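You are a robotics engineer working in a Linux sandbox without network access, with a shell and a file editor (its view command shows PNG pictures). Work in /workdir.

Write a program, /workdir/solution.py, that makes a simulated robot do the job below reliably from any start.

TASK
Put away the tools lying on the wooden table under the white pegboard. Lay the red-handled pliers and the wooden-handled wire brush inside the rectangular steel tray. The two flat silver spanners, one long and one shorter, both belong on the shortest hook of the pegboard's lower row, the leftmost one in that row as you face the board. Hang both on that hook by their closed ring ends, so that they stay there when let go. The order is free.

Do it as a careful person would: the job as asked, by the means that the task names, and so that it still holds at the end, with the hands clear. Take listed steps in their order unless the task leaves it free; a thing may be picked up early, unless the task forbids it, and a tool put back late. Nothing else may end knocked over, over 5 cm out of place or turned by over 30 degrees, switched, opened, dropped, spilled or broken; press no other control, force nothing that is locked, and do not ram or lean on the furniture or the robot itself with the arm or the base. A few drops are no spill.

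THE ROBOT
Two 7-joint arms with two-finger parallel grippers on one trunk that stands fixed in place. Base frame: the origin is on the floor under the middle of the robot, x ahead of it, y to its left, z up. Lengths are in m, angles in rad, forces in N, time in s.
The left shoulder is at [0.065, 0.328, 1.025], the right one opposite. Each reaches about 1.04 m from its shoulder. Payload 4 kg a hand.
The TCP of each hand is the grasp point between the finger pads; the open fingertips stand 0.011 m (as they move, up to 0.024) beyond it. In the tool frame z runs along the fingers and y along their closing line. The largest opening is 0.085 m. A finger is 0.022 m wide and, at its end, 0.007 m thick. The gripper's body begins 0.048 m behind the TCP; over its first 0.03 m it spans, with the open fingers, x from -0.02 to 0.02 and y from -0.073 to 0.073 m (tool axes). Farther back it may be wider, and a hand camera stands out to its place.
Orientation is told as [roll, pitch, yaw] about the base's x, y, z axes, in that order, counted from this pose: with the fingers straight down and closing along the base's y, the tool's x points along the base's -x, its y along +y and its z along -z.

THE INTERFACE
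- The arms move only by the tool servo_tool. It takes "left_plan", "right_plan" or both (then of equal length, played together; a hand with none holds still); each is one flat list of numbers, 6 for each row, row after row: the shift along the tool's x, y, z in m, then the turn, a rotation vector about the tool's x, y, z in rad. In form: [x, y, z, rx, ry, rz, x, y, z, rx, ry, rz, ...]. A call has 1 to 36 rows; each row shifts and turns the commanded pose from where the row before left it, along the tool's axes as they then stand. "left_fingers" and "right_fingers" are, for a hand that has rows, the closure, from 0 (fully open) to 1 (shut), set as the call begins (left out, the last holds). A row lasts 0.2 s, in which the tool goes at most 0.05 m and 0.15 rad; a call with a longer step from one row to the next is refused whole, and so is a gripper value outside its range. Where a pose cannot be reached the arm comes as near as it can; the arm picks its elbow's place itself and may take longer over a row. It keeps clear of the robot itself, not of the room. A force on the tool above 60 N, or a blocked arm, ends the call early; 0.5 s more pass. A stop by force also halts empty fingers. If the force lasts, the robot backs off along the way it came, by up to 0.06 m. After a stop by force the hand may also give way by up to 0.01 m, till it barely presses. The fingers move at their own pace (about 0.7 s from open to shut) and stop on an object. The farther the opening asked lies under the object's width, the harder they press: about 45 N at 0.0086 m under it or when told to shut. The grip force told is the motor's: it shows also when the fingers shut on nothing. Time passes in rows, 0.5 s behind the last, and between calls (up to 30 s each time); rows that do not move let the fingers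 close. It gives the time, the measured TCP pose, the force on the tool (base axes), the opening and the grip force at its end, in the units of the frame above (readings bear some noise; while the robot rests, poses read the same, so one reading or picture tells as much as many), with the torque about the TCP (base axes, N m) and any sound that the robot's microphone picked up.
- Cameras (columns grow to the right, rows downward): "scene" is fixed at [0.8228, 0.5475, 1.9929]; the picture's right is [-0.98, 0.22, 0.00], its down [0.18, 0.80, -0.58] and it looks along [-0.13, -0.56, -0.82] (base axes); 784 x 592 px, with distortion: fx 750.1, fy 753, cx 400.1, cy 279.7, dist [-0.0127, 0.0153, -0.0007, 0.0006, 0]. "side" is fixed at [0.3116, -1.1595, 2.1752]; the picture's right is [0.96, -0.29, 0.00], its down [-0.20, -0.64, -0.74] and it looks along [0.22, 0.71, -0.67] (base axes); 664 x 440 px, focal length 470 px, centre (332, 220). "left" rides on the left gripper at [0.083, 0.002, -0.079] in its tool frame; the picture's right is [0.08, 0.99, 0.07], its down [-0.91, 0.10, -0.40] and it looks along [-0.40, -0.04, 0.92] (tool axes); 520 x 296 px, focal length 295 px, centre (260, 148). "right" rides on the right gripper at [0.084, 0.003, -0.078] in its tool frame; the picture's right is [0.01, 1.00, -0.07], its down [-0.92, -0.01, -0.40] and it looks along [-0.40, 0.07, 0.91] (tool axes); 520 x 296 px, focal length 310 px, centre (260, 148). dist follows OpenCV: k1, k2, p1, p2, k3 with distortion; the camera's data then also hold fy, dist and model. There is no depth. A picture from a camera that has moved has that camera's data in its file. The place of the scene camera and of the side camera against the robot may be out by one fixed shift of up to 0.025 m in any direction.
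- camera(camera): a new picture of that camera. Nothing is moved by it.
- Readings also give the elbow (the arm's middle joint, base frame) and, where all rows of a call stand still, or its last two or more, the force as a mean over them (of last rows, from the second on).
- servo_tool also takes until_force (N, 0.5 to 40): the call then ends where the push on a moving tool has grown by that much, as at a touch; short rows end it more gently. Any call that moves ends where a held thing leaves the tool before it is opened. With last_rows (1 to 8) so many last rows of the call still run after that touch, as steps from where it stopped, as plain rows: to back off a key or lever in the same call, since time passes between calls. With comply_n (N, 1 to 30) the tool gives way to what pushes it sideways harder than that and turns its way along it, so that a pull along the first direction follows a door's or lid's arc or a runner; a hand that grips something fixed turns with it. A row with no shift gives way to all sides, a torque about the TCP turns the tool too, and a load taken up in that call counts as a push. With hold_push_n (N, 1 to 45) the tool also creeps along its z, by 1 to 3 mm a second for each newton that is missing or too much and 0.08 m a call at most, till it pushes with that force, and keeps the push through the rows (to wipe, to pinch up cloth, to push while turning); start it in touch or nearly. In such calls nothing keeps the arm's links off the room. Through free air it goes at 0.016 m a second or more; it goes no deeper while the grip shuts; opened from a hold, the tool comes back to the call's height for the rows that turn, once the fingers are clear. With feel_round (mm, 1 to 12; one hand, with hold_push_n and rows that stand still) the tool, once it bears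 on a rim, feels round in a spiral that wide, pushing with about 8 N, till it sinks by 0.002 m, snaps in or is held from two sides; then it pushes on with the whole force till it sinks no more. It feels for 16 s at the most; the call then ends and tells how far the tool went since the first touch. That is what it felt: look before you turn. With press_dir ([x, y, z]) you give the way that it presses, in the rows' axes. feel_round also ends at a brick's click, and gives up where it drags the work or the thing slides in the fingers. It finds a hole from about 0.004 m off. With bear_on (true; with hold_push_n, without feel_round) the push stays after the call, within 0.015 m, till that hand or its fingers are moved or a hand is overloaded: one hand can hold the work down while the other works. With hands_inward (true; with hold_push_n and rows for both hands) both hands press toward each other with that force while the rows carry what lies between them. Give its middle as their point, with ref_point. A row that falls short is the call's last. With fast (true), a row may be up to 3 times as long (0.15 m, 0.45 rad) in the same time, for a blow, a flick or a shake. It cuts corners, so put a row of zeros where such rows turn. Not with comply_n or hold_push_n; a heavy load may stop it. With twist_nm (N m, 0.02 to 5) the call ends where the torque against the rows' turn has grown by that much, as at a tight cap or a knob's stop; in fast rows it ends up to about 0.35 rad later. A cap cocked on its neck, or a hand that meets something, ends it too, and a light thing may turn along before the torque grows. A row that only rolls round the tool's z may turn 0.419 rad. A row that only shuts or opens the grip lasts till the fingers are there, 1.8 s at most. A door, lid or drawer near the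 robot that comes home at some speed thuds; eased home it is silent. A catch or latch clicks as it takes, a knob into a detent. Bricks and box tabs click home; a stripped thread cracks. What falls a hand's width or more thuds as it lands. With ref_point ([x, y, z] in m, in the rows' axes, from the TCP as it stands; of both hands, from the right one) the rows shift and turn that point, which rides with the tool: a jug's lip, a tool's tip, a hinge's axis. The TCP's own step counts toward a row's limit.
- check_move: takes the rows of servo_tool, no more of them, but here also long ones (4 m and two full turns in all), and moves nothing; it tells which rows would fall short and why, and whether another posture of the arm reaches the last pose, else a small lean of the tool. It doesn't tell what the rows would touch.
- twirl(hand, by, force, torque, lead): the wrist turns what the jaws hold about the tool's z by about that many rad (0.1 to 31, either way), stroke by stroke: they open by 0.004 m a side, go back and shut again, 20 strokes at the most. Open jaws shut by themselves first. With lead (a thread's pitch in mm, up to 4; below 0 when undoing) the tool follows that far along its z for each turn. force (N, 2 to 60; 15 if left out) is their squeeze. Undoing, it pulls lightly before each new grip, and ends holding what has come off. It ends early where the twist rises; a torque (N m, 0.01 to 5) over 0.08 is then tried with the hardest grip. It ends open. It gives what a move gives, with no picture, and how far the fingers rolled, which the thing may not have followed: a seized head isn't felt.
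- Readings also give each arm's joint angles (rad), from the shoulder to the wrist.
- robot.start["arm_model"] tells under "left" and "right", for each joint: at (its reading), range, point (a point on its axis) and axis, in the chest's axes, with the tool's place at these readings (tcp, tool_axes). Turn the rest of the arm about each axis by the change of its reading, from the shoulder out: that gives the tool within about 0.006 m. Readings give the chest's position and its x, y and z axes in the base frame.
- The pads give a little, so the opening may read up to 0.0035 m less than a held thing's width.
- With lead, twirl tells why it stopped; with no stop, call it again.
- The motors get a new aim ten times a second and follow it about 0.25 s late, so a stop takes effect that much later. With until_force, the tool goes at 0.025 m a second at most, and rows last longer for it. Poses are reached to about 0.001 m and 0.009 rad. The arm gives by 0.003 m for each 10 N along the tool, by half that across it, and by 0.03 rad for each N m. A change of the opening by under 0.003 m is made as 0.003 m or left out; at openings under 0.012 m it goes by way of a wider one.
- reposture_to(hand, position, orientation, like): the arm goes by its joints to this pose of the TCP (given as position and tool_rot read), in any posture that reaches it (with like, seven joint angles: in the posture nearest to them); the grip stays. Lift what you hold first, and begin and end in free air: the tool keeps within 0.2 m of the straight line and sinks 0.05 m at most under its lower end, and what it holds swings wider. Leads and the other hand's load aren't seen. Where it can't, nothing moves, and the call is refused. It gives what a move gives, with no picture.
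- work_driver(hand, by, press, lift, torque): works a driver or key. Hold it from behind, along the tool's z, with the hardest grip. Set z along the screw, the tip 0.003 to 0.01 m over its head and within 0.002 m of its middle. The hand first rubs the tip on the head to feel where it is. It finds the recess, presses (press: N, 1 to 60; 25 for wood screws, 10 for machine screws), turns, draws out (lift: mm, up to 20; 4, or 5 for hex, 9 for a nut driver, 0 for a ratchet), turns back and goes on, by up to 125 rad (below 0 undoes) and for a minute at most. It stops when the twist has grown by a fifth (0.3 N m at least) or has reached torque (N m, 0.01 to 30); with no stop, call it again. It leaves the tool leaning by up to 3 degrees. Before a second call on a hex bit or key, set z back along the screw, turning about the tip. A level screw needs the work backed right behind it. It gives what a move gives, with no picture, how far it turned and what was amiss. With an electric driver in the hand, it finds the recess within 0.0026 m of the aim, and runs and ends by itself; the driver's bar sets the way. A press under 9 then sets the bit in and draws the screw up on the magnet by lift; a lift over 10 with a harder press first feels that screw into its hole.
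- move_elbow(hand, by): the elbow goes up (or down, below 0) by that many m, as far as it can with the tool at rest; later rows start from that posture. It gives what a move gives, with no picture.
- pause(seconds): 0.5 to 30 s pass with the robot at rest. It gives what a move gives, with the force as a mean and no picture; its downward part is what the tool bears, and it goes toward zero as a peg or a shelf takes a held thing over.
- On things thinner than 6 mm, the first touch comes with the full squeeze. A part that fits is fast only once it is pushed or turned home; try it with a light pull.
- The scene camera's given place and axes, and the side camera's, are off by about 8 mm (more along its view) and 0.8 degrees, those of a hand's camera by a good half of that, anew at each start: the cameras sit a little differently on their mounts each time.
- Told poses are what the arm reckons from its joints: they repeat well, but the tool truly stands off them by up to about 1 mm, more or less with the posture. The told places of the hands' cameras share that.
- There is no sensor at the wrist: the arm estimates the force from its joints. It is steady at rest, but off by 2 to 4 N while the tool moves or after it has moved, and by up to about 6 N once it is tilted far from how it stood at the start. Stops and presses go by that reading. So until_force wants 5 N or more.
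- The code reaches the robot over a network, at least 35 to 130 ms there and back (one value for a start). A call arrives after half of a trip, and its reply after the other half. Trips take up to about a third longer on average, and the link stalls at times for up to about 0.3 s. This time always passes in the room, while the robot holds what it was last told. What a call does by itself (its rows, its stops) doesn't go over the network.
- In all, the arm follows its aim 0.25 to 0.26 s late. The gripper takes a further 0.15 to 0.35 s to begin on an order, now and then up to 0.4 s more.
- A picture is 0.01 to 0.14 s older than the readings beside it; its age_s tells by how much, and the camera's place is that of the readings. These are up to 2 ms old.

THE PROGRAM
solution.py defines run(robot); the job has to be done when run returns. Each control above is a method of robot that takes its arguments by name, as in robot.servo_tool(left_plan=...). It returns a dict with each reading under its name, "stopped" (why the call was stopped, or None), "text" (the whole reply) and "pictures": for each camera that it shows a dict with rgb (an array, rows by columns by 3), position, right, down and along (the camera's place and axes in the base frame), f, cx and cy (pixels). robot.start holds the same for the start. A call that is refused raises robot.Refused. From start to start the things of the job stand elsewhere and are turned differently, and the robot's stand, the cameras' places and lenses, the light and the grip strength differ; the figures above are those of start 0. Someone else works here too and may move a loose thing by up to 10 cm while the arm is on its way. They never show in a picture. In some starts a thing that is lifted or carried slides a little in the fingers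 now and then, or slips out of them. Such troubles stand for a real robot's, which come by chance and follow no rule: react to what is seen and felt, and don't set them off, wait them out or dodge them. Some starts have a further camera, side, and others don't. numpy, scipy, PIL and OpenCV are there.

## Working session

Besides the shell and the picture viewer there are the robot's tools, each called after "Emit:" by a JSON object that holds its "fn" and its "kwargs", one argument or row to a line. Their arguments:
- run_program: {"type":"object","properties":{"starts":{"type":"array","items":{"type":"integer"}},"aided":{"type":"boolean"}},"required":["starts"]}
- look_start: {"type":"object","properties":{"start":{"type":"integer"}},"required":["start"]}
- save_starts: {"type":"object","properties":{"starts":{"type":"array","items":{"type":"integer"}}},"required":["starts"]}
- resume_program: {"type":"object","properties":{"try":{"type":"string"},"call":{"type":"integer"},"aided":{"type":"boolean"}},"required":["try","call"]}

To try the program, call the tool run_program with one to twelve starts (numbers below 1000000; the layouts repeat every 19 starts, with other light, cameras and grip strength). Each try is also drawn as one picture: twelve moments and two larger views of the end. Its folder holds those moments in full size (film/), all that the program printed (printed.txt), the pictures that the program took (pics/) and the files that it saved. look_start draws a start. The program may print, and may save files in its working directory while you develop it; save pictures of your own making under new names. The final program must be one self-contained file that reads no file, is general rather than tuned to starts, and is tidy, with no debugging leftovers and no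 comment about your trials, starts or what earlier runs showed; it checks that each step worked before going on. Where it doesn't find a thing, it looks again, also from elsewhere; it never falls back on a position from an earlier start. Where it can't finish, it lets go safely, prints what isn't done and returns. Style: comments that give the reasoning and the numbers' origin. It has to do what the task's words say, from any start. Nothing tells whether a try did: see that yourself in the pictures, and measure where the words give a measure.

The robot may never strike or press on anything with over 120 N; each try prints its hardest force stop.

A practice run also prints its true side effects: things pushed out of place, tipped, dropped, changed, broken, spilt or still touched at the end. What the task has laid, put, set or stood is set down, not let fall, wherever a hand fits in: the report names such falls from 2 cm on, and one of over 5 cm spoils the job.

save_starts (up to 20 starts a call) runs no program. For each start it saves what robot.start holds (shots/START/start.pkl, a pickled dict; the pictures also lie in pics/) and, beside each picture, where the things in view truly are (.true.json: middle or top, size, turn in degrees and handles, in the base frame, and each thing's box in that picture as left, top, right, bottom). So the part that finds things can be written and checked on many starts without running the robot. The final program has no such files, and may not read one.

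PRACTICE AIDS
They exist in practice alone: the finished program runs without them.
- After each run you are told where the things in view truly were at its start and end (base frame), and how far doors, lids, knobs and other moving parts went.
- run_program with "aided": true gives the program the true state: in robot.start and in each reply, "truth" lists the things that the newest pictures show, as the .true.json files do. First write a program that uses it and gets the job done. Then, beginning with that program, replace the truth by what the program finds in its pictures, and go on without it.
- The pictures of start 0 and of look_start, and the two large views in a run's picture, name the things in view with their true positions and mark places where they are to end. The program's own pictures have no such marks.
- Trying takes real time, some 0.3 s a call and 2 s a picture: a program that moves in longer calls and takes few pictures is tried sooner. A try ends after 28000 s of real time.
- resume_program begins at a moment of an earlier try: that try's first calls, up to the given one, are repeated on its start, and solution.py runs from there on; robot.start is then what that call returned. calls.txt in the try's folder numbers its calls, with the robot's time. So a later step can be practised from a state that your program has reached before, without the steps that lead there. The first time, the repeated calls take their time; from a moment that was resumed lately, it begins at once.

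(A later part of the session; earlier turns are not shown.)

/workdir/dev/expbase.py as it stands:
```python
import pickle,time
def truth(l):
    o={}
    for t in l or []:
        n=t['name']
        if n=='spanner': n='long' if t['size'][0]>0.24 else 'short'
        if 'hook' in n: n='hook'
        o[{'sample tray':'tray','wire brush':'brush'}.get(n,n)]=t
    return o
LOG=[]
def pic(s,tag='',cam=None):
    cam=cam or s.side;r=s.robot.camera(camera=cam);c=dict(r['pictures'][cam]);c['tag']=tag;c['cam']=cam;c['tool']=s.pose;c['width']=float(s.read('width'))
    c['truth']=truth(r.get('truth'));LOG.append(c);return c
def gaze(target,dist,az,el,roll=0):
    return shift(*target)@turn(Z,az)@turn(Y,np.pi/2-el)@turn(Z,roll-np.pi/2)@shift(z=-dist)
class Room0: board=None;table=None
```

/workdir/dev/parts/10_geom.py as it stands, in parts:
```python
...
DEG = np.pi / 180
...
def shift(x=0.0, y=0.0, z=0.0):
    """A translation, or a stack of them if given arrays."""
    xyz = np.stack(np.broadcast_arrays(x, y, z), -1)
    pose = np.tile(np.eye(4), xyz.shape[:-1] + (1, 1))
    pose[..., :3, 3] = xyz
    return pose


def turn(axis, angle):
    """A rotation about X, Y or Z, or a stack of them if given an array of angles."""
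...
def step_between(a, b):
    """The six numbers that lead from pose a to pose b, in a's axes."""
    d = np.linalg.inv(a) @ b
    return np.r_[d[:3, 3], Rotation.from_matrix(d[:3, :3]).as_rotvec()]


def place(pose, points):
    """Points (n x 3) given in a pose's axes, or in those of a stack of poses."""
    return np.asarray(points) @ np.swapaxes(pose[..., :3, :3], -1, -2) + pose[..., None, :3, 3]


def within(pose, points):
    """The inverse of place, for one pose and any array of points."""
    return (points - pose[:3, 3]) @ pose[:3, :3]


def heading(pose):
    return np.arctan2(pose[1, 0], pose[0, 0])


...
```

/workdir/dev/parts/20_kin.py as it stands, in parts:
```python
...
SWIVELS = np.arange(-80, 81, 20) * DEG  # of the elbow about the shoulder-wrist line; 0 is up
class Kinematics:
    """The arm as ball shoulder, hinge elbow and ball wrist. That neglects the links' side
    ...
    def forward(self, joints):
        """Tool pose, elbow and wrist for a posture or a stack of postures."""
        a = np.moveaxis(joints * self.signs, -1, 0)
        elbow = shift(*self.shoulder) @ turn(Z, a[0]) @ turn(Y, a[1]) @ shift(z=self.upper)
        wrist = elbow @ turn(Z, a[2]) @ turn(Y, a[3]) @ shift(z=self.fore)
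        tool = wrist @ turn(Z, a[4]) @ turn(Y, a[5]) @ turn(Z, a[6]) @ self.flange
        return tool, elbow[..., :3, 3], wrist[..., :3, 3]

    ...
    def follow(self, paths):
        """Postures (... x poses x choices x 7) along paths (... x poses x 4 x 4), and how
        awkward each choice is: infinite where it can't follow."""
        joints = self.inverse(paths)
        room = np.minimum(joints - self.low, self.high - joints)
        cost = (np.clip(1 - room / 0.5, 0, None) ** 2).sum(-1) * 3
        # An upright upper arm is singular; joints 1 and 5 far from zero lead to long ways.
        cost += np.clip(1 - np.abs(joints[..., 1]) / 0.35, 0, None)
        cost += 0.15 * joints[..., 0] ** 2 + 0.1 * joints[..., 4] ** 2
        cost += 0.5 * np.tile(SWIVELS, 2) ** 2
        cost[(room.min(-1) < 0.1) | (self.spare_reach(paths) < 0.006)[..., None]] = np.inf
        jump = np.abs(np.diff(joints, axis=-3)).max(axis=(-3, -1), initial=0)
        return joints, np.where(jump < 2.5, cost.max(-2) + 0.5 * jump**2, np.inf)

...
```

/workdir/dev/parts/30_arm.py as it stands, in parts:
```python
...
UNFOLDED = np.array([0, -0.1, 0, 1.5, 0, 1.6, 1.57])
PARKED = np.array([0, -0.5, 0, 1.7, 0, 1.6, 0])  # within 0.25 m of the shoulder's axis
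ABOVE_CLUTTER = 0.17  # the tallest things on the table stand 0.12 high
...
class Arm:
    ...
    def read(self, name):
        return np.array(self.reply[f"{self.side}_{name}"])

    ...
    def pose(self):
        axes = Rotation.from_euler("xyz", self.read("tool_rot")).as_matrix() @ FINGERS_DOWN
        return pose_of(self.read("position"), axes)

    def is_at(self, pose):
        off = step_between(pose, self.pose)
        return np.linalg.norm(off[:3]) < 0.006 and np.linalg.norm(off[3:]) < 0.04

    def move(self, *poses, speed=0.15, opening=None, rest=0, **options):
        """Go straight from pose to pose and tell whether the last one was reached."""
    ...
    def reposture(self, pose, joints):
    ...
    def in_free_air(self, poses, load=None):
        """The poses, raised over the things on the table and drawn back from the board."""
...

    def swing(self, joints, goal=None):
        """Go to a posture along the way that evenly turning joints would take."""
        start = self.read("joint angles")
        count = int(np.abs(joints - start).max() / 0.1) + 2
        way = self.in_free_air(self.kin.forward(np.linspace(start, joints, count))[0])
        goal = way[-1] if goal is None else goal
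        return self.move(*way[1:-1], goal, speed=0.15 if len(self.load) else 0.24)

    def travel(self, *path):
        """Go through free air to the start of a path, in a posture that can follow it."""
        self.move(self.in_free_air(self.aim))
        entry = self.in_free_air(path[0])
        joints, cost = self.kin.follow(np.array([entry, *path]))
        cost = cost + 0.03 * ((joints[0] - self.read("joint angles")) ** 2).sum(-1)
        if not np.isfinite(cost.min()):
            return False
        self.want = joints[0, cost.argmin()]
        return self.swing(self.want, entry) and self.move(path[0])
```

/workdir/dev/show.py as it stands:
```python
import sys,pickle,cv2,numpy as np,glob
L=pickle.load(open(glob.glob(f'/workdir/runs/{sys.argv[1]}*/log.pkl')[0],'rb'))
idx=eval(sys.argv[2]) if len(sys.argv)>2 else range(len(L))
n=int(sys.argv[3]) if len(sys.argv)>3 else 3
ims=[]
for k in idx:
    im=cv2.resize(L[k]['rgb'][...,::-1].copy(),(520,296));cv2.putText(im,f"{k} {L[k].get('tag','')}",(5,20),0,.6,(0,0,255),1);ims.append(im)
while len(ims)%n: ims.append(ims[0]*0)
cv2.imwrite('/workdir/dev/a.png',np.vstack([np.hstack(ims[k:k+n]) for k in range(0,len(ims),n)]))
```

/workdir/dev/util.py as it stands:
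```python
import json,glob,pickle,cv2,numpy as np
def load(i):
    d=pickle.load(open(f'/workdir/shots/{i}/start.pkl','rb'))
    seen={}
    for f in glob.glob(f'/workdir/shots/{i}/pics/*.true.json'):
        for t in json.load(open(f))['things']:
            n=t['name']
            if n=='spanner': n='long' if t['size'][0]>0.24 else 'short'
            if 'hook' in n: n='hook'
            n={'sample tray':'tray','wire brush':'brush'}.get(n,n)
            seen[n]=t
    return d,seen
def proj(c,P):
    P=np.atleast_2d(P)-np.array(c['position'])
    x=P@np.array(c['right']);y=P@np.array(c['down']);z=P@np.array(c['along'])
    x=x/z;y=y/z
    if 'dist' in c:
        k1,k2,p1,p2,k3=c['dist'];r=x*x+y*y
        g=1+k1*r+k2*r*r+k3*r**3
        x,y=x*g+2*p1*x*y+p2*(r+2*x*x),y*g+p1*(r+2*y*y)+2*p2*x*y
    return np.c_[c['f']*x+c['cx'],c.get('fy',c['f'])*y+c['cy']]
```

Emit:
{"fn": "run_program", "kwargs": {
  "starts": [6],
  "aided": true
}}

```text
start 6: the program ran to its end; ended at 156 s after 71 calls; force stops 0; side effects: none; picture: runs/011_start6/film.png
truly, at the start (base frame, m): pliers middle [0.362, 0.512, 0.766], turned -54.0 degrees; sample tray middle [0.794, 0.184, 0.781], turned -169.0 degrees; wire brush middle [0.56, 0.623, 0.779], turned -51.0 degrees; spanner middle [0.467, 0.54, 0.764], turned 131.0 degrees; bottom left pegboard hook top [0.6, 1.011, 1.42], turned -47.0 degrees; spanner middle [0.536, 0.565, 0.763], turned 129.0 degrees
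truly, at the end (base frame, m): pliers middle [0.362, 0.512, 0.766], turned -54.0 degrees; sample tray middle [0.794, 0.184, 0.781], turned -169.0 degrees; wire brush middle [0.56, 0.623, 0.779], turned -51.0 degrees; spanner middle [0.467, 0.54, 0.764], turned 131.0 degrees; bottom left pegboard hook top [0.6, 1.011, 1.42], turned -47.0 degrees; spanner middle [0.536, 0.565, 0.763], turned 129.0 degrees
39 -0.38  0.47]
True [-0.13 -0.47  0.2   2.11 -0.52 -0.43  0.64]
True [ 0.72 -0.45  0.09  2.1  -0.24 -0.37  0.29]
True [ 0.01 -0.5   0.01  1.7   0.    1.6   0.  ] 26.8
True [ 0.29 -0.46  0.14  2.1  -0.4  -0.38  0.48]
True [-0.12 -0.48  0.21  2.11 -0.52 -0.43  0.64]
True [ 0.73 -0.46  0.09  2.1  -0.24 -0.36  0.3 ]
True [ 0.  -0.5  0.   1.7  0.   1.6 -0. ] 41.9
50 l True [ 0.6  0.5  1.9  2.1  0.3 -1.1 -0.9] [ 0.1 -0.   0.1  0.   0.   0.   0. ]
53 l True [ 0.4 -0.2  0.8  1.5  0.7  0.2  0.2] [ 0.5  0.6  1.5  0.   0.8 -1.  -1.4]
58 l True [-0.1  0.4  0.9  2.2 -0.2 -1.4 -1.4] [ 1.5 -0.9  1.   0.   0.1 -0.1  0.8]
64 l True [-1.4  0.6 -0.7  2.2  0.4 -1.7  0.8] [ 1.3  0.4  2.   0.  -0.6 -0.2 -1.3]
69 l True [-0.   0.4  0.9  1.7 -0.5 -0.8  0.2] [-0.   0.4  0.4 -0.4  0.   0.3 -0.5]
76 l True [-0.7  0.3  0.8  1.3  1.3 -1.  -1.3] [-0.   0.2  0.1 -0.3 -0.1 -0.  -0.2]
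80 l True [-1.   0.6  0.6  1.4  0.8 -1.5 -1.3] [ 0.1  0.2  0.1 -0.4 -0.2  0.2 -0.2]
85 l True [-0.6  0.7  0.5  1.7 -0.2 -1.6 -0.7] [-0.1  0.2 -0.1 -0.4 -0.   0.2  0.1]
92 l True [-0.5 -0.5  0.3  1.9  0.1  1.  -0.1] [ 0.1 -0.   0.1  0.   0.1  0.  -0.1]
96 l True [ 1.   0.4  1.6  1.3 -0.3  1.3 -0.4] [-0.8 -0.3 -1.4  0.   0.6 -0.  -0.5]
99 l True [ 0.6  0.7  0.   0.6  0.6  1.6 -1.3] [ 0.1 -0.   0.2  0.  -0.1 -0.   0. ]
101 l True [ 0.6  0.8  0.   0.8  0.6  1.4 -1.5] [ 0.1 -0.   0.2  0.  -0.1 -0.   0.1]
104 l True [ 0.3  0.3  0.   2.   0.6  1.2 -2.5] [ 0.4  0.   0.5  0.  -0.1 -0.1  0.2]
110 l True [ 0.2  0.4  0.9  1.8 -0.4  0.6  0. ] [-0.5 -0.1 -0.7  0.   0.5 -0.  -0.4]
113 l True [ 0.8  0.3  1.   2.   0.2  0.7 -1.2] [-0.4 -0.1 -0.5  0.   0.3  0.1 -0.3]
116 l True [ 0.5  0.3  1.1  2.  -0.4  0.5 -0.1] [-0.5 -0.1 -0.7  0.   0.6 -0.  -0.5]
[ 0.19 -0.51  0.06  1.7   0.08  1.6  -0.12]
[ 0.19 -0.5   0.06  1.7   0.08  1.61 -0.12] 120.0
126 r True [ 0.8  0.5 -0.7  1.4 -0.5 -0.9  0.8] [ 0.2 -0.   0.3 -0.  -0.   0.1 -0.1]
130 r True [ 1.   0.5  0.   0.4  0.5  0.7 -1.2] [ 0.3  0.   1.   0.  -0.9 -0.   0.3]
138 r False [ 1.3  0.8  0.   1.5 -0.2 -1.3  1.2] [-0.4 -0.1 -0.4 -0.3  3.1  2.  -3.3]
141 r False [ 1.2  0.9  0.   1.5 -0.4 -1.6 -0.4] [-0.4 -0.2 -0.7 -0.3  3.1  2.2 -1.4]
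144 r False [ 1.1  0.8 -0.4  0.7  0.5  0.9 -0.2] [-0.2  0.  -0.3  0.2  1.3 -0.1 -0.9]
146 r True [ 0.9  0.6 -0.6  1.2  0.9  0.9 -1. ] [-0.1  0.1 -0.4 -0.   0.3  0.2 -0.1]
149 r True [ 0.6  0.8  0.   0.5 -0.   1.2  0.1] [-0.2  0.1 -1.  -0.   1.   0.1 -0.2]
[-0.65 -0.53 -0.17  1.69 -0.25  1.65  0.43]
[-0.24 -0.5  -0.07  1.69 -0.09  1.61  0.15] 155.9
26
```

```bash
cd /workdir/dev; cat parts/10_geom.py parts/20_kin.py parts/30_arm.py > lib.py; python - <<'E'
from lib import *
from util import load
import re
np.set_printoptions(precision=3,suppress=True,linewidth=200)
d,T=load(0);K=Kinematics(d['arm_model']['left'],d['chest position'])
for r in ('010_start0','010_start6'):
  for l in open(f'../runs/{r}/printed.txt'):
    if not l.startswith('REF'): continue
    q=np.array([float(x) for x in re.findall(r'-?\d+\.\d*',l)]).reshape(2,7)
    t,e,w=K.forward(q)
    print('tcp z',t[:,2,3],'elb z',e[:,2],'wr z',w[:,2],'dw',np.diff(w[:,2]),'toolz',t[:,2,2],'dq',np.abs(q[1]-q[0]).max().round(2))
E
```

```text
tcp z [1.416 1.413] elb z [1.446 1.425] wr z [1.477 1.319] dw [-0.157] toolz [-0.197  0.303] dq 1.04
tcp z [1.396 1.413] elb z [1.439 1.425] wr z [1.384 1.319] dw [-0.065] toolz [0.036 0.303] dq 0.52
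tcp z [1.496 1.381] elb z [1.43  1.417] wr z [1.526 1.338] dw [-0.188] toolz [-0.096  0.138] dq 0.9
tcp z [1.38  1.321] elb z [1.416 1.4  ] wr z [1.337 1.175] dw [-0.162] toolz [0.139 0.474] dq 0.9
tcp z [1.306 1.391] elb z [1.381 1.296] wr z [1.141 1.313] dw [0.172] toolz [0.534 0.252] dq 1.19
tcp z [1.427 1.388] elb z [1.347 1.29 ] wr z [1.458 1.312] dw [-0.146] toolz [-0.099  0.248] dq 1.01
tcp z [1.384 1.388] elb z [1.318 1.29 ] wr z [1.385 1.312] dw [-0.073] toolz [-0.001  0.248] dq 0.54
tcp z [1.218 1.35 ] elb z [1.263 1.241] wr z [1.225 1.149] dw [-0.077] toolz [-0.024  0.65 ] dq 0.93
tcp z [1.458 1.408] elb z [1.445 1.414] wr z [1.49  1.314] dw [-0.176] toolz [-0.102  0.304] dq 1.09
tcp z [1.458 1.439] elb z [1.445 1.436] wr z [1.49  1.397] dw [-0.093] toolz [-0.102  0.136] dq 0.54
tcp z [1.498 1.321] elb z [1.402 1.379] wr z [1.494 1.204] dw [-0.29] toolz [0.012 0.378] dq 1.23
tcp z [1.313 1.301] elb z [1.374 1.33 ] wr z [1.198 1.117] dw [-0.081] toolz [0.374 0.594] dq 1.53
tcp z [1.336 1.422] elb z [1.445 1.396] wr z [1.409 1.295] dw [-0.114] toolz [-0.235  0.41 ] dq 1.21
tcp z [1.499 1.335] elb z [1.433 1.414] wr z [1.495 1.179] dw [-0.316] toolz [0.012 0.503] dq 1.68
tcp z [1.197 1.335] elb z [1.443 1.414] wr z [1.298 1.179] dw [-0.119] toolz [-0.328  0.503] dq 1.43
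tcp z [1.267 1.335] elb z [1.444 1.414] wr z [1.249 1.179] dw [-0.07] toolz [0.059 0.503] dq 0.71
tcp z [1.437 1.407] elb z [1.398 1.333] wr z [1.427 1.292] dw [-0.134] toolz [0.035 0.371] dq 0.57
tcp z [1.41  1.407] elb z [1.37  1.333] wr z [1.364 1.292] dw [-0.072] toolz [0.149 0.371] dq 0.3
tcp z [1.13  1.371] elb z [1.321 1.312] wr z [1.213 1.145] dw [-0.068] toolz [-0.271  0.732] dq 1.25
tcp z [1.45  1.511] elb z [1.42  1.443] wr z [1.627 1.516] dw [-0.112] toolz [-0.572 -0.016] dq 1.07
tcp z [1.497 1.511] elb z [1.443 1.443] wr z [1.588 1.516] dw [-0.072] toolz [-0.292 -0.016] dq 0.52
tcp z [1.508 1.443] elb z [1.442 1.374] wr z [1.513 1.32 ] dw [-0.193] toolz [-0.015  0.399] dq 1.07
tcp z [1.508 1.505] elb z [1.442 1.419] wr z [1.513 1.423] dw [-0.09] toolz [-0.015  0.266] dq 0.54
tcp z [1.506 1.443] elb z [1.417 1.374] wr z [1.424 1.32 ] dw [-0.104] toolz [0.264 0.399] dq 0.54
tcp z [1.506 1.485] elb z [1.417 1.398] wr z [1.424 1.374] dw [-0.05] toolz [0.264 0.358] dq 0.27
tcp z [1.496 1.443] elb z [1.404 1.374] wr z [1.39 1.32] dw [-0.07] toolz [0.342 0.399] dq 0.38
tcp z [1.459 1.446] elb z [1.39  1.386] wr z [1.345 1.321] dw [-0.024] toolz [0.367 0.404] dq 0.22
tcp z [1.459 1.452] elb z [1.39  1.388] wr z [1.345 1.333] dw [-0.011] toolz [0.367 0.382] dq 0.11
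tcp z [1.596 1.29 ] elb z [1.402 1.296] wr z [1.597 1.129] dw [-0.468] toolz [-0.004  0.518] dq 2.44
tcp z [1.596 1.453] elb z [1.402 1.357] wr z [1.597 1.376] dw [-0.221] toolz [-0.004  0.246] dq 1.22
tcp z [1.596 1.53 ] elb z [1.402 1.381] wr z [1.597 1.495] dw [-0.102] toolz [-0.004  0.112] dq 0.61
tcp z [1.531 1.453] elb z [1.381 1.357] wr z [1.496 1.376] dw [-0.12] toolz [0.11  0.246] dq 0.74
tcp z [1.481 1.29 ] elb z [1.374 1.296] wr z [1.413 1.129] dw [-0.284] toolz [0.218 0.518] dq 2.11
tcp z [1.481 1.38 ] elb z [1.374 1.338] wr z [1.413 1.268] dw [-0.145] toolz [0.218 0.361] dq 1.06
tcp z [1.454 1.29 ] elb z [1.349 1.296] wr z [1.344 1.129] dw [-0.215] toolz [0.355 0.518] dq 1.8
tcp z [1.365 1.139] elb z [1.436 1.327] wr z [1.559 1.352] dw [-0.207] toolz [-0.628 -0.687] dq 0.64
tcp z [1.264 1.139] elb z [1.396 1.327] wr z [1.468 1.352] dw [-0.116] toolz [-0.658 -0.687] dq 0.33
tcp z [1.207 1.139] elb z [1.365 1.327] wr z [1.415 1.352] dw [-0.063] toolz [-0.672 -0.687] dq 0.19
```

```bash
cd /workdir/dev; python show.py 011_start6 "range(6)" 3
```

```text
(no output)
```

View /workdir/dev/a.png

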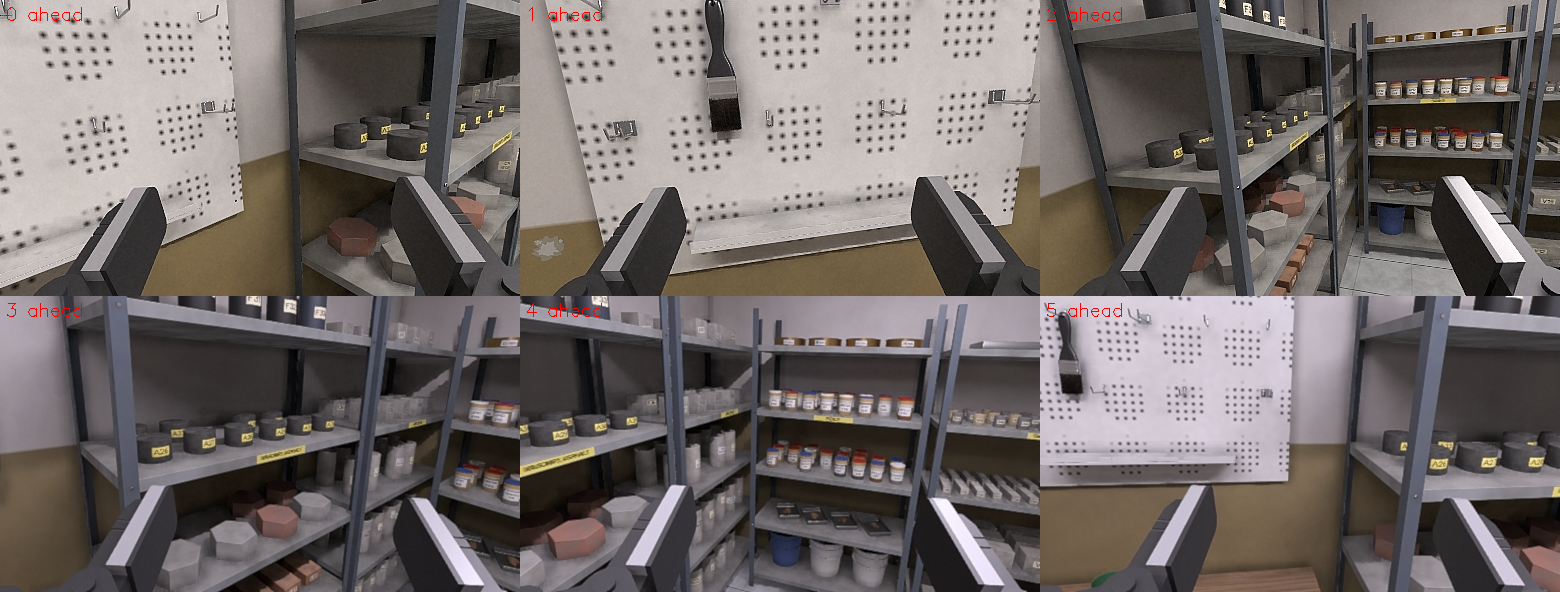

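```bash
cd /workdir/dev; python - <<'E'
import re
s=open('parts/30_arm.py').read()
old=s[s.index('    def swing('):s.index('    def travel(')]
new='''    def swing(self, joints, goal=None):
        """Go to a posture along the way that evenly turning joints would take. The elbow
        drifts while rows run, so it is put back between the legs of the way."""
        start = self.read("joint angles")
        count = int(np.abs(joints - start).max() / 0.1) + 1
        postures = np.linspace(start, joints, count + 1)[1:]
        way = self.in_free_air(self.kin.forward(postures)[0])
        if goal is not None:
            way[-1] = goal
        for leg in np.array_split(np.arange(count), count // 12 + 1):
            self.move(*way[leg], speed=0.15 if len(self.load) else 0.24)
            if self.reply["stopped"]:
                return False
            if np.abs(self.read("joint angles") - postures[leg[-1]]).max() > 0.35:
                self.reposture(way[leg[-1]], postures[leg[-1]])
        return self.is_at(way[-1])

'''
s=s.replace(old,new).replace("PARKED = np.array([0, -0.5, 0, 1.7, 0, 1.6, 0])  # within 0.25 m of the shoulder's axis","PARKED = np.array([-1, -0.55, 0, 1, 0, 1.65, 0])  # folded up and turned from the other arm")
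open('parts/30_arm.py','w').write(s)
s=open('parts/20_kin.py').read()
old=s[s.index("        # An upright upper arm"):s.index("        cost[(room.min")]
new='''        # Rolling joints far from zero make for long ways from one posture to the next.
        cost += joints**2 @ [0.1, 0, 0.3, 0, 0.1, 0, 0.03] + 0.5 * np.tile(SWIVELS, 2) ** 2
'''
open('parts/20_kin.py','w').write(s.replace(old,new))
E
cat > e7.py <<'E'
def run(robot):
    T=truth(robot.start['truth']);room=Room0()
    a=Arm(robot,'left',room);M=np.linalg.inv(a.mount)
    a.reposture(a.kin.forward(UNFOLDED)[0],UNFOLDED)
    zt=T['tray']['foot_top_z'][0]
    H=shift(*T['hook']['top'])@turn(Z,(T['hook']['yaw']+90)*DEG);room.board=H@shift(0.033);room.table=zt
    lean=42*DEG
    def tell(tag): print(tag,'%.0f'%a.reply['t'],a.read('contact_force'),a.read('width'),(a.reply['stopped'] or '')[:50],a.reply.get('heard') or '')
    for name,R,side,depth in (('long',0.017,-1,0.014),('short',0.0135,1,-0.006)):
        t=T[name];th=t['size'][2];arm=t['size'][0]/2-R
        S=shift(*t['centre'][:2],zt)@turn(Z,t['yaw']*DEG+np.pi)@shift(arm)
        G=S@shift(-0.08)@turn(Y,-lean)@turn(X,np.pi)@shift(0.011,0,-0.024)
        a.move(opening=0.04,rest=1)
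        if not a.travel(shift(z=0.01)@G,G): print('no');continue
        a.move(shift(z=-0.012)@G,speed=0.0075,until_force=6)
        a.move(opening=0,rest=6);pic(a,name+' closed');ring0=np.linalg.inv(a.pose)@S@shift(z=th/2)
        a.load=place(ring0,[[R,0,0],[R-t['size'][0],0,0]])
        a.move(shift(z=0.02)@a.aim,speed=0.02)
        def measure():
            t=pic(a,name+' m')['truth'][name];F=a.pose@ring0
            el=np.arcsin(F[2,0]);F=F@turn(Y,el-t['tilt']*DEG);F[:3,3]=t['centre'];F=F@shift(arm)
            r=np.linalg.inv(a.pose)@F;print('  ring',(within(H,F[:3,3])*1e3).round(0),t['tilt'],'slip',(step_between(ring0,r)*[1e3,1e3,1e3,57,57,57]).round(0)[[0,2,4]],a.read('contact_force'));return r
        ring=ring0
        def at(x,z,el): return H@shift(x,side*0.012,z)@turn(Y,(el-90)*DEG)@np.linalg.inv(ring)
        W=[(-0.07,0.045,45),(-0.033,0.031,45),(-0.0246,0.0155,45),(-0.020,0.006,45),(-0.015,-0.001,34),(-0.008,-0.003,22),(depth,-0.004,10)]
        if not a.travel(*[at(*w) for w in W]): print('no way');return
        ring=measure()
        for w in W[1:]:
            a.move(at(*w),speed=0.03);measure()
        a.move(shift(z=-0.02)@a.aim,speed=0.0075,until_force=6);tell('bear');measure()
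        a.move(shift(z=0.001)@a.aim,speed=0.01)
        a.move(opening=0.034,rest=6);tell('open');pic(a,name+' open');a.load=a.load[:0]
        a.move(a.aim@shift(z=-0.07),speed=0.04);tell('back');pic(a,name+' back')
        a.move(opening=0.085,rest=1)
        a.travel(gaze(H[:3,3]-0.08*Z,0.36,heading(H)+0.4,-0.2)@M);print({k:(within(H,np.array(v['centre'])).round(3),v['tilt']) for k,v in pic(a,name+' check')['truth'].items() if k in('long','short')})
    pickle.dump(LOG,open('log.pkl','wb'))
E
cat parts/10_geom.py parts/20_kin.py parts/30_arm.py expbase.py e7.py > ../solution.py
```

```text
(no output)
```

Emit:
{"fn": "run_program", "kwargs": {
  "starts": [8],
  "aided": true
}}

```text
start 8: the program ran to its end; ended at 178 s after 94 calls; force stops 0; side effects: none; picture: runs/012_start8/film.png
truly, at the start (base frame, m): pliers middle [0.557, 0.242, 0.768], turned 137.0 degrees; sample tray middle [0.858, 0.071, 0.783], turned -52.0 degrees; wire brush middle [0.594, 0.53, 0.781], turned -30.0 degrees; spanner middle [0.51, 0.393, 0.766], turned 125.0 degrees; bottom left pegboard hook top [0.626, 0.919, 1.423], turned -45.0 degrees; spanner middle [0.577, 0.412, 0.765], turned 121.0 degrees
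truly, at the end (base frame, m): pliers middle [0.557, 0.242, 0.768], turned 137.0 degrees; sample tray middle [0.858, 0.071, 0.783], turned -52.0 degrees; wire brush middle [0.594, 0.53, 0.781], turned -30.0 degrees; spanner middle [0.514, 0.386, 0.766], turned 126.0 degrees; bottom left pegboard hook top [0.626, 0.919, 1.423], turned -45.0 degrees; spanner middle [0.614, 0.922, 1.321], turned -123.0 degrees; paint brush middle [0.762, 0.804, 1.521], turned -135.0 degrees
  ring [-341. -298. -655.] 1 slip [-685. -307.   44.] [3.2 0.4 1.3]
  ring [-341. -297. -655.] 1 slip [-1091.  -235.    70.] [ 2.3 -0.2  3.4]
  ring [-341. -296. -655.] 1 slip [-1096.  -228.    70.] [ 1.9 -1.4  4.1]
  ring [-341. -295. -655.] 1 slip [-1109.  -214.    71.] [ 2.7 -0.5  3.1]
  ring [-341. -295. -655.] 1 slip [-1130.  -183.    74.] [3.8 0.8 3.2]
  ring [-375. -298. -576.] 1 slip [-1078.   249.    67.] [1.8 0.3 3.8]
  ring [-414. -298. -550.] 1 slip [-896.  353.   55.] [2.3 0.3 3.6]
bear 75 [ 3.  -0.3  4.3] 0.0  
  ring [-414. -298. -550.] 1 slip [-879.  342.   55.] [ 3.  -0.3  4.3]
open 78 [ 2.8 -0.6  3.7] 0.0341  
back 81 [ 1.6 -0.2  2.6] 0.0341  
{'long': (array([-0.456, -0.298, -0.657]), 1), 'short': (array([-0.393, -0.324, -0.658]), 1)}
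  ring [-70.  12.  46.] 46 slip [ 0.  0. -1.] [2.2 0.8 1. ]
  ring [-33.  12.  30.] 45 slip [ 0. -0. -1.] [2.1 0.2 1.7]
  ring [-24.  12.  15.] 45 slip [-0.  0. -1.] [0.2 3.3 2.5]
  ring [-19.  12.   6.] 45 slip [ 1.  0. -1.] [-0.1  0.3  1. ]
  ring [-15.  12.  -2.] 56 slip [ 0. -0. -1.] [0.1 1.  2.2]
  ring [-7. 13. -3.] 68 slip [ 0. -0. -1.] [2.7 0.2 2.8]
  ring [-5. 11. -4.] 80 slip [-0. -1. -1.] [2.3 1.1 2. ]
bear 152 [1.7 1.6 5.1] 0.0177 stopped in row 7 (left hand): the force on the too 
  ring [-7. 11. -7.] 81 slip [ 1.  1. -1.] [1.7 1.6 5.1]
open 156 [1.9 2.5 3.7] 0.0341  
back 158 [2.3 1.2 3.9] 0.0341  
{'long': (array([-0.456, -0.298, -0.657]), 1), 'short': (array([-0.006,  0.011, -0.102]), 87)}
```

```bash
cd /workdir/dev; python show.py 012_start8 "[0,12,13,14,15,16,17,19,20,21,22,23]" 3; head -20 ../runs/012_start8/calls.txt | tr '\n' ';'
```

```text
1 5.6 s reposture_to;2 7.0 s servo_tool;3 9.8 s servo_tool;4 12.6 s reposture_to;5 14.4 s servo_tool;6 17.1 s servo_tool;7 19.3 s servo_tool;8 19.4 s camera;9 21.0 s servo_tool;10 22.5 s servo_tool;11 26.6 s servo_tool;12 29.8 s servo_tool;13 31.2 s servo_tool;14 31.3 s camera;15 39.1 s servo_tool;16 46.6 s servo_tool;17 48.2 s servo_tool;18 49.3 s servo_tool;19 49.4 s camera;20 50.3 s servo_tool;
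```

View /workdir/dev/a.png

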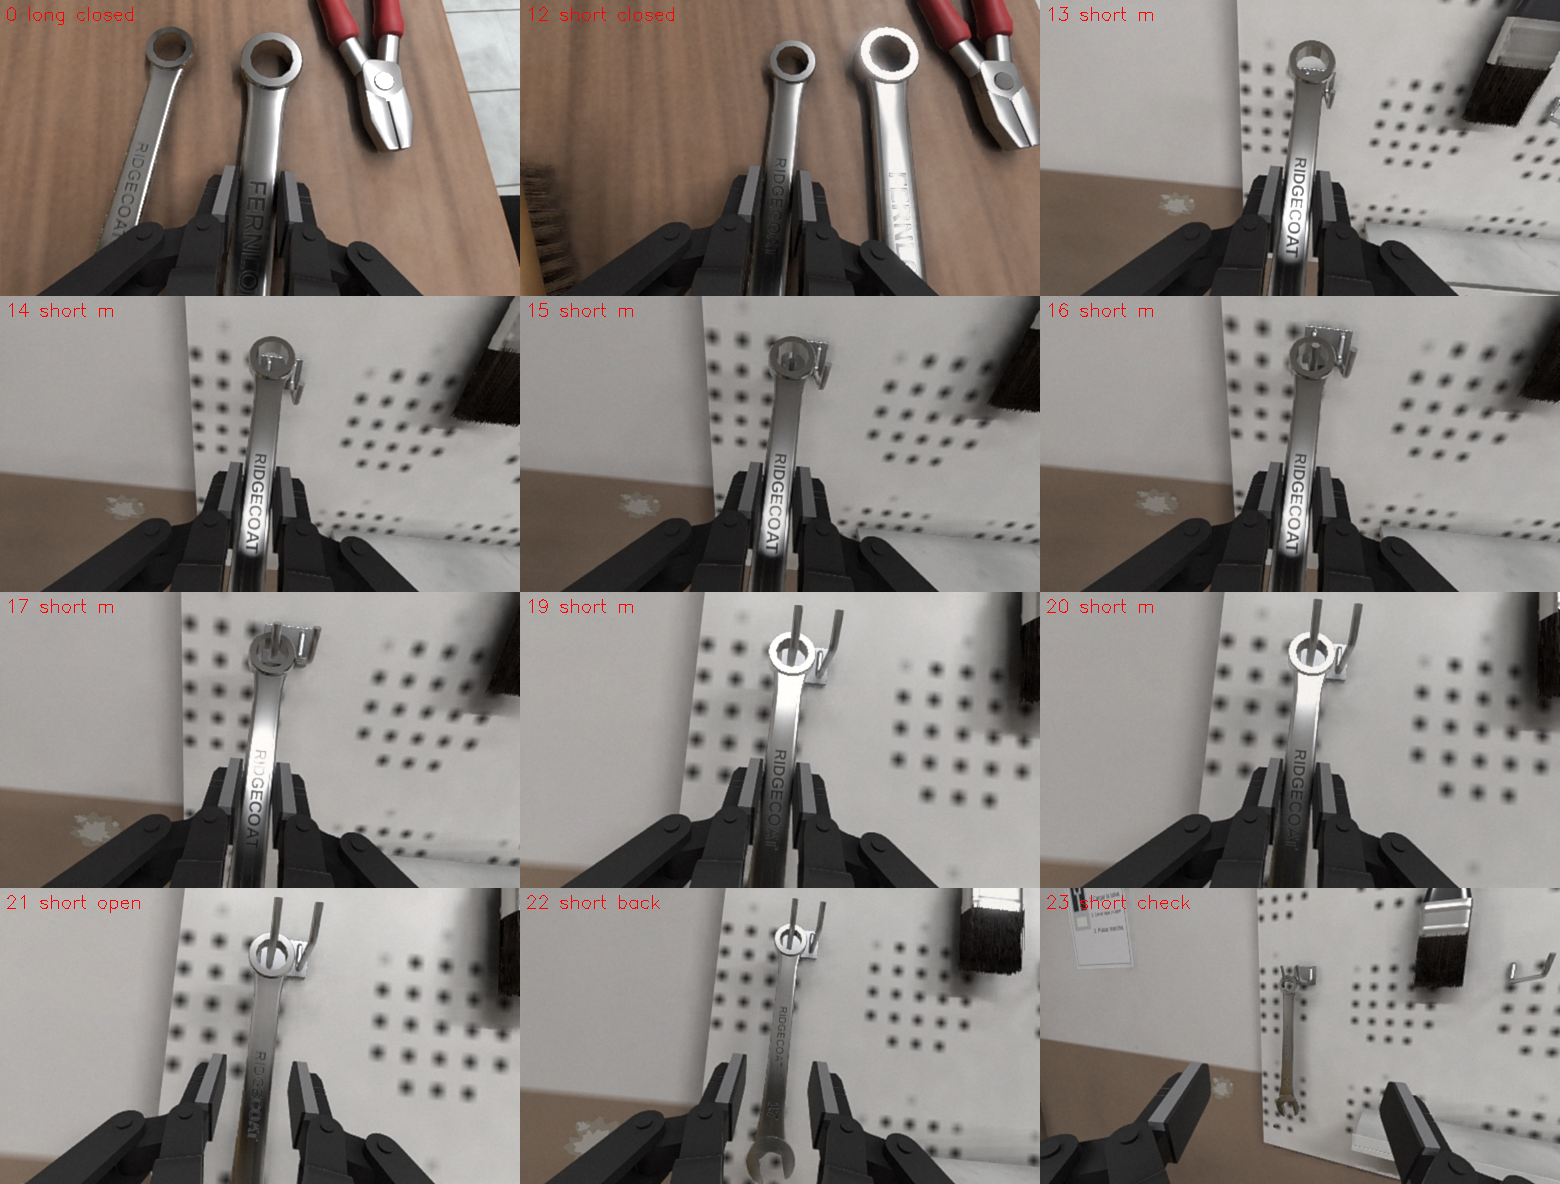

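```bash
cd /workdir/dev; cat > e8.py <<'E'
def run(robot):
    T=truth(robot.start['truth']);room=Room0()
    a=Arm(robot,'left',room);M=np.linalg.inv(a.mount)
    a.reposture(a.kin.forward(UNFOLDED)[0],UNFOLDED)
    zt=T['tray']['foot_top_z'][0]
    H=shift(*T['hook']['top'])@turn(Z,(T['hook']['yaw']+90)*DEG);room.board=H@shift(0.033);room.table=zt
    name='long';R=0.017;first=True
    for lean,s in ((42,0.115),(42,0.10),(30,0.10),(20,0.10),(42,0.09),(30,0.085),(20,0.085),(10,0.07),(0,0.06),(20,0.07),(30,0.07),(42,0.08),(42,0.15),(50,0.095)):
        t=pic(a)['truth'].get(name,T[name]);th=t['size'][2];arm=t['size'][0]/2-R
        S=shift(*t['centre'][:2],zt)@turn(Z,t['yaw']*DEG+np.pi)@shift(arm)
        G=S@shift(-s)@turn(Y,-lean*DEG)@turn(X,np.pi)@shift(0.011,0,-0.024)
        if first: a.move(opening=0.04,rest=1);a.travel(shift(z=0.01)@G,G);first=False
        a.move(shift(z=0.03)@G,shift(z=0.008)@G)
        a.move(shift(z=-0.012)@G,speed=0.0075,until_force=6);dz=a.pose[2,3]-G[2,3]
        a.move(opening=0,rest=6);G=a.pose;out=['dz%.1f F%.0f Fz%.0f'%(dz*1e3,a.read('finger_force'),a.read('contact_force')[2])]
        def rep(tag):
            t=truth(a.reply['truth']).get(name)
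            if not t: return
            F=a.pose@np.linalg.inv(G)@S
            p=within(F,np.array(t['centre']))+[arm,0,-th/2]
            out.append('%s x%.0f z%.0f a%.0f w%.1f'%(tag,p[0]*1e3,p[2]*1e3,t['tilt']-np.arccos(F[2,2])/DEG,a.read('width')*1e3))
        rep('shut');a.move(shift(z=0.02)@G,speed=0.02);rep('lift')
        a.move(shift(z=0.045)@G);rep('up')
        a.move(shift(x=0.05,z=0.045)@G,shift(z=0.045)@G,shift(z=0.025)@G,shift(z=0.045)@G);rep('mv')
        print(lean,s,' | '.join(out))
        a.move(shift(z=0.002)@G,speed=0.05);a.move(opening=0.04,rest=3);a.move(shift(z=0.03)@G)
E
cat parts/10_geom.py parts/20_kin.py parts/30_arm.py expbase.py e8.py > ../solution.py
```

```text
(no output)
```

Emit:
{"fn": "run_program", "kwargs": {
  "starts": [8],
  "aided": true
}}

```text
start 8: the program ran to its end; ended at 227 s after 147 calls; force stops 0; side effects: none; picture: runs/013_start8/film.png
truly, at the start (base frame, m): pliers middle [0.557, 0.242, 0.768], turned 137.0 degrees; sample tray middle [0.858, 0.071, 0.783], turned -52.0 degrees; wire brush middle [0.594, 0.53, 0.781], turned -30.0 degrees; spanner middle [0.51, 0.393, 0.766], turned 125.0 degrees; bottom left pegboard hook top [0.626, 0.919, 1.423], turned -45.0 degrees; spanner middle [0.577, 0.412, 0.765], turned 121.0 degrees
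truly, at the end (base frame, m): pliers middle [0.557, 0.242, 0.768], turned 137.0 degrees; sample tray middle [0.858, 0.071, 0.783], turned -52.0 degrees; wire brush middle [0.594, 0.53, 0.781], turned -30.0 degrees; spanner middle [0.5, 0.379, 0.766], turned 134.0 degrees; bottom left pegboard hook top [0.626, 0.919, 1.423], turned -45.0 degrees; spanner middle [0.577, 0.412, 0.765], turned 121.0 degrees; chippings beaker middle [0.7, 0.606, 0.821], turned 126.0 degrees; intake form middle [0.305, 0.612, 0.761], its own corners [[0.18, 0.581, 0.761], [0.292, 0.484, 0.761], [0.429, 0.643, 0.761], [0.317, 0.74, 0.761]], 100% lying open; rock lump middle [0.911, 0.322, 0.776], turned 161.0 degrees; sample scoop middle [0.877, 0.589, 0.782], turned 131.0 degrees
42 0.115 dz-1.4 F25 Fz5 | shut x-0 z-2 a1 w22.9 | lift x-0 z-2 a1 w22.9 | up x-0 z-1 a1 w22.9 | mv x0 z-2 a1 w22.9
42 0.1 dz-1.3 F25 Fz4 | shut x-1 z-2 a1 w22.3 | lift x0 z-1 a1 w22.3 | up x-1 z-1 a1 w22.3 | mv x-0 z-1 a1 w22.3
solution.py:329: RuntimeWarning: invalid value encountered in arccos
  out.append('%s x%.0f z%.0f a%.0f w%.1f'%(tag,p[0]*1e3,p[2]*1e3,t['tilt']-np.arccos(F[2,2])/DEG,a.read('width')*1e3))
30 0.1 dz-1.5 F24 Fz5 | shut x0 z-2 anan w22.3 | lift x-1 z-2 a1 w22.3 | up x-1 z-2 a1 w22.3 | mv x0 z-2 a1 w22.3
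20 0.1 dz-1.7 F25 Fz2 | shut x-1 z-2 a1 w22.9 | lift x-0 z-2 a1 w22.3 | up x-1 z-2 a1 w22.3 | mv x-1 z-2 a1 w22.3
42 0.09 dz-1.2 F24 Fz3 | shut x0 z-2 a1 w22.3 | lift x-1 z-1 a1 w22.3 | up x-0 z-2 a2 w22.3 | mv x0 z-2 a2 w22.3
30 0.085 dz-1.6 F25 Fz2 | shut x0 z-2 a1 w22.3 | lift x0 z-3 a3 w22.0 | up x1 z-3 a3 w22.0 | mv x0 z-3 a3 w22.0
20 0.085 dz-1.7 F25 Fz6 | shut x0 z-2 a1 w22.3 | lift x0 z-2 a2 w22.0 | up x1 z-2 a2 w22.0 | mv x0 z-2 a2 w22.0
10 0.07 dz-1.8 F24 Fz5 | shut x1 z-2 a1 w22.0 | lift x1 z-1 a1 w22.0 | up x1 z-1 a1 w22.0 | mv x1 z-2 a1 w22.0
0 0.06 dz-1.9 F25 Fz3 | shut x-0 z-2 a1 w21.7 | lift x0 z-4 a3 w21.7 | up x-0 z-4 a4 w21.7 | mv x1 z-7 a6 w21.7
20 0.07 dz-1.7 F24 Fz4 | shut x0 z-2 a1 w22.0 | lift x0 z-6 a6 w22.0 | up x0 z-7 a6 w22.0 | mv x0 z-7 a7 w22.0
30 0.07 dz-1.6 F24 Fz4 | shut x0 z-2 a1 w22.0 | lift x1 z-7 a7 w22.0 | up x0 z-9 a10 w22.0 | mv x1 z-15 a15 w22.0
42 0.08 dz-1.4 F25 Fz4 | shut x0 z-2 a1 w22.0 | lift x0 z-6 a7 w22.0 | up x3 z-48 a1 w0.0 | mv x4 z-47 a1 w0.0
42 0.15 dz-1.3 F25 Fz2 | shut x0 z-2 a1 w24.5 | lift x-0 z-1 a1 w24.5 | up x0 z-1 a-0 w24.5 | mv x-1 z-4 a3 w24.5
50 0.095 dz-1.1 F25 Fz4 | shut x0 z-2 a1 w22.3 | lift x-0 z-2 a1 w22.3 | up x1 z-1 a1 w22.3 | mv x-0 z-2 a1 w22.3
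```

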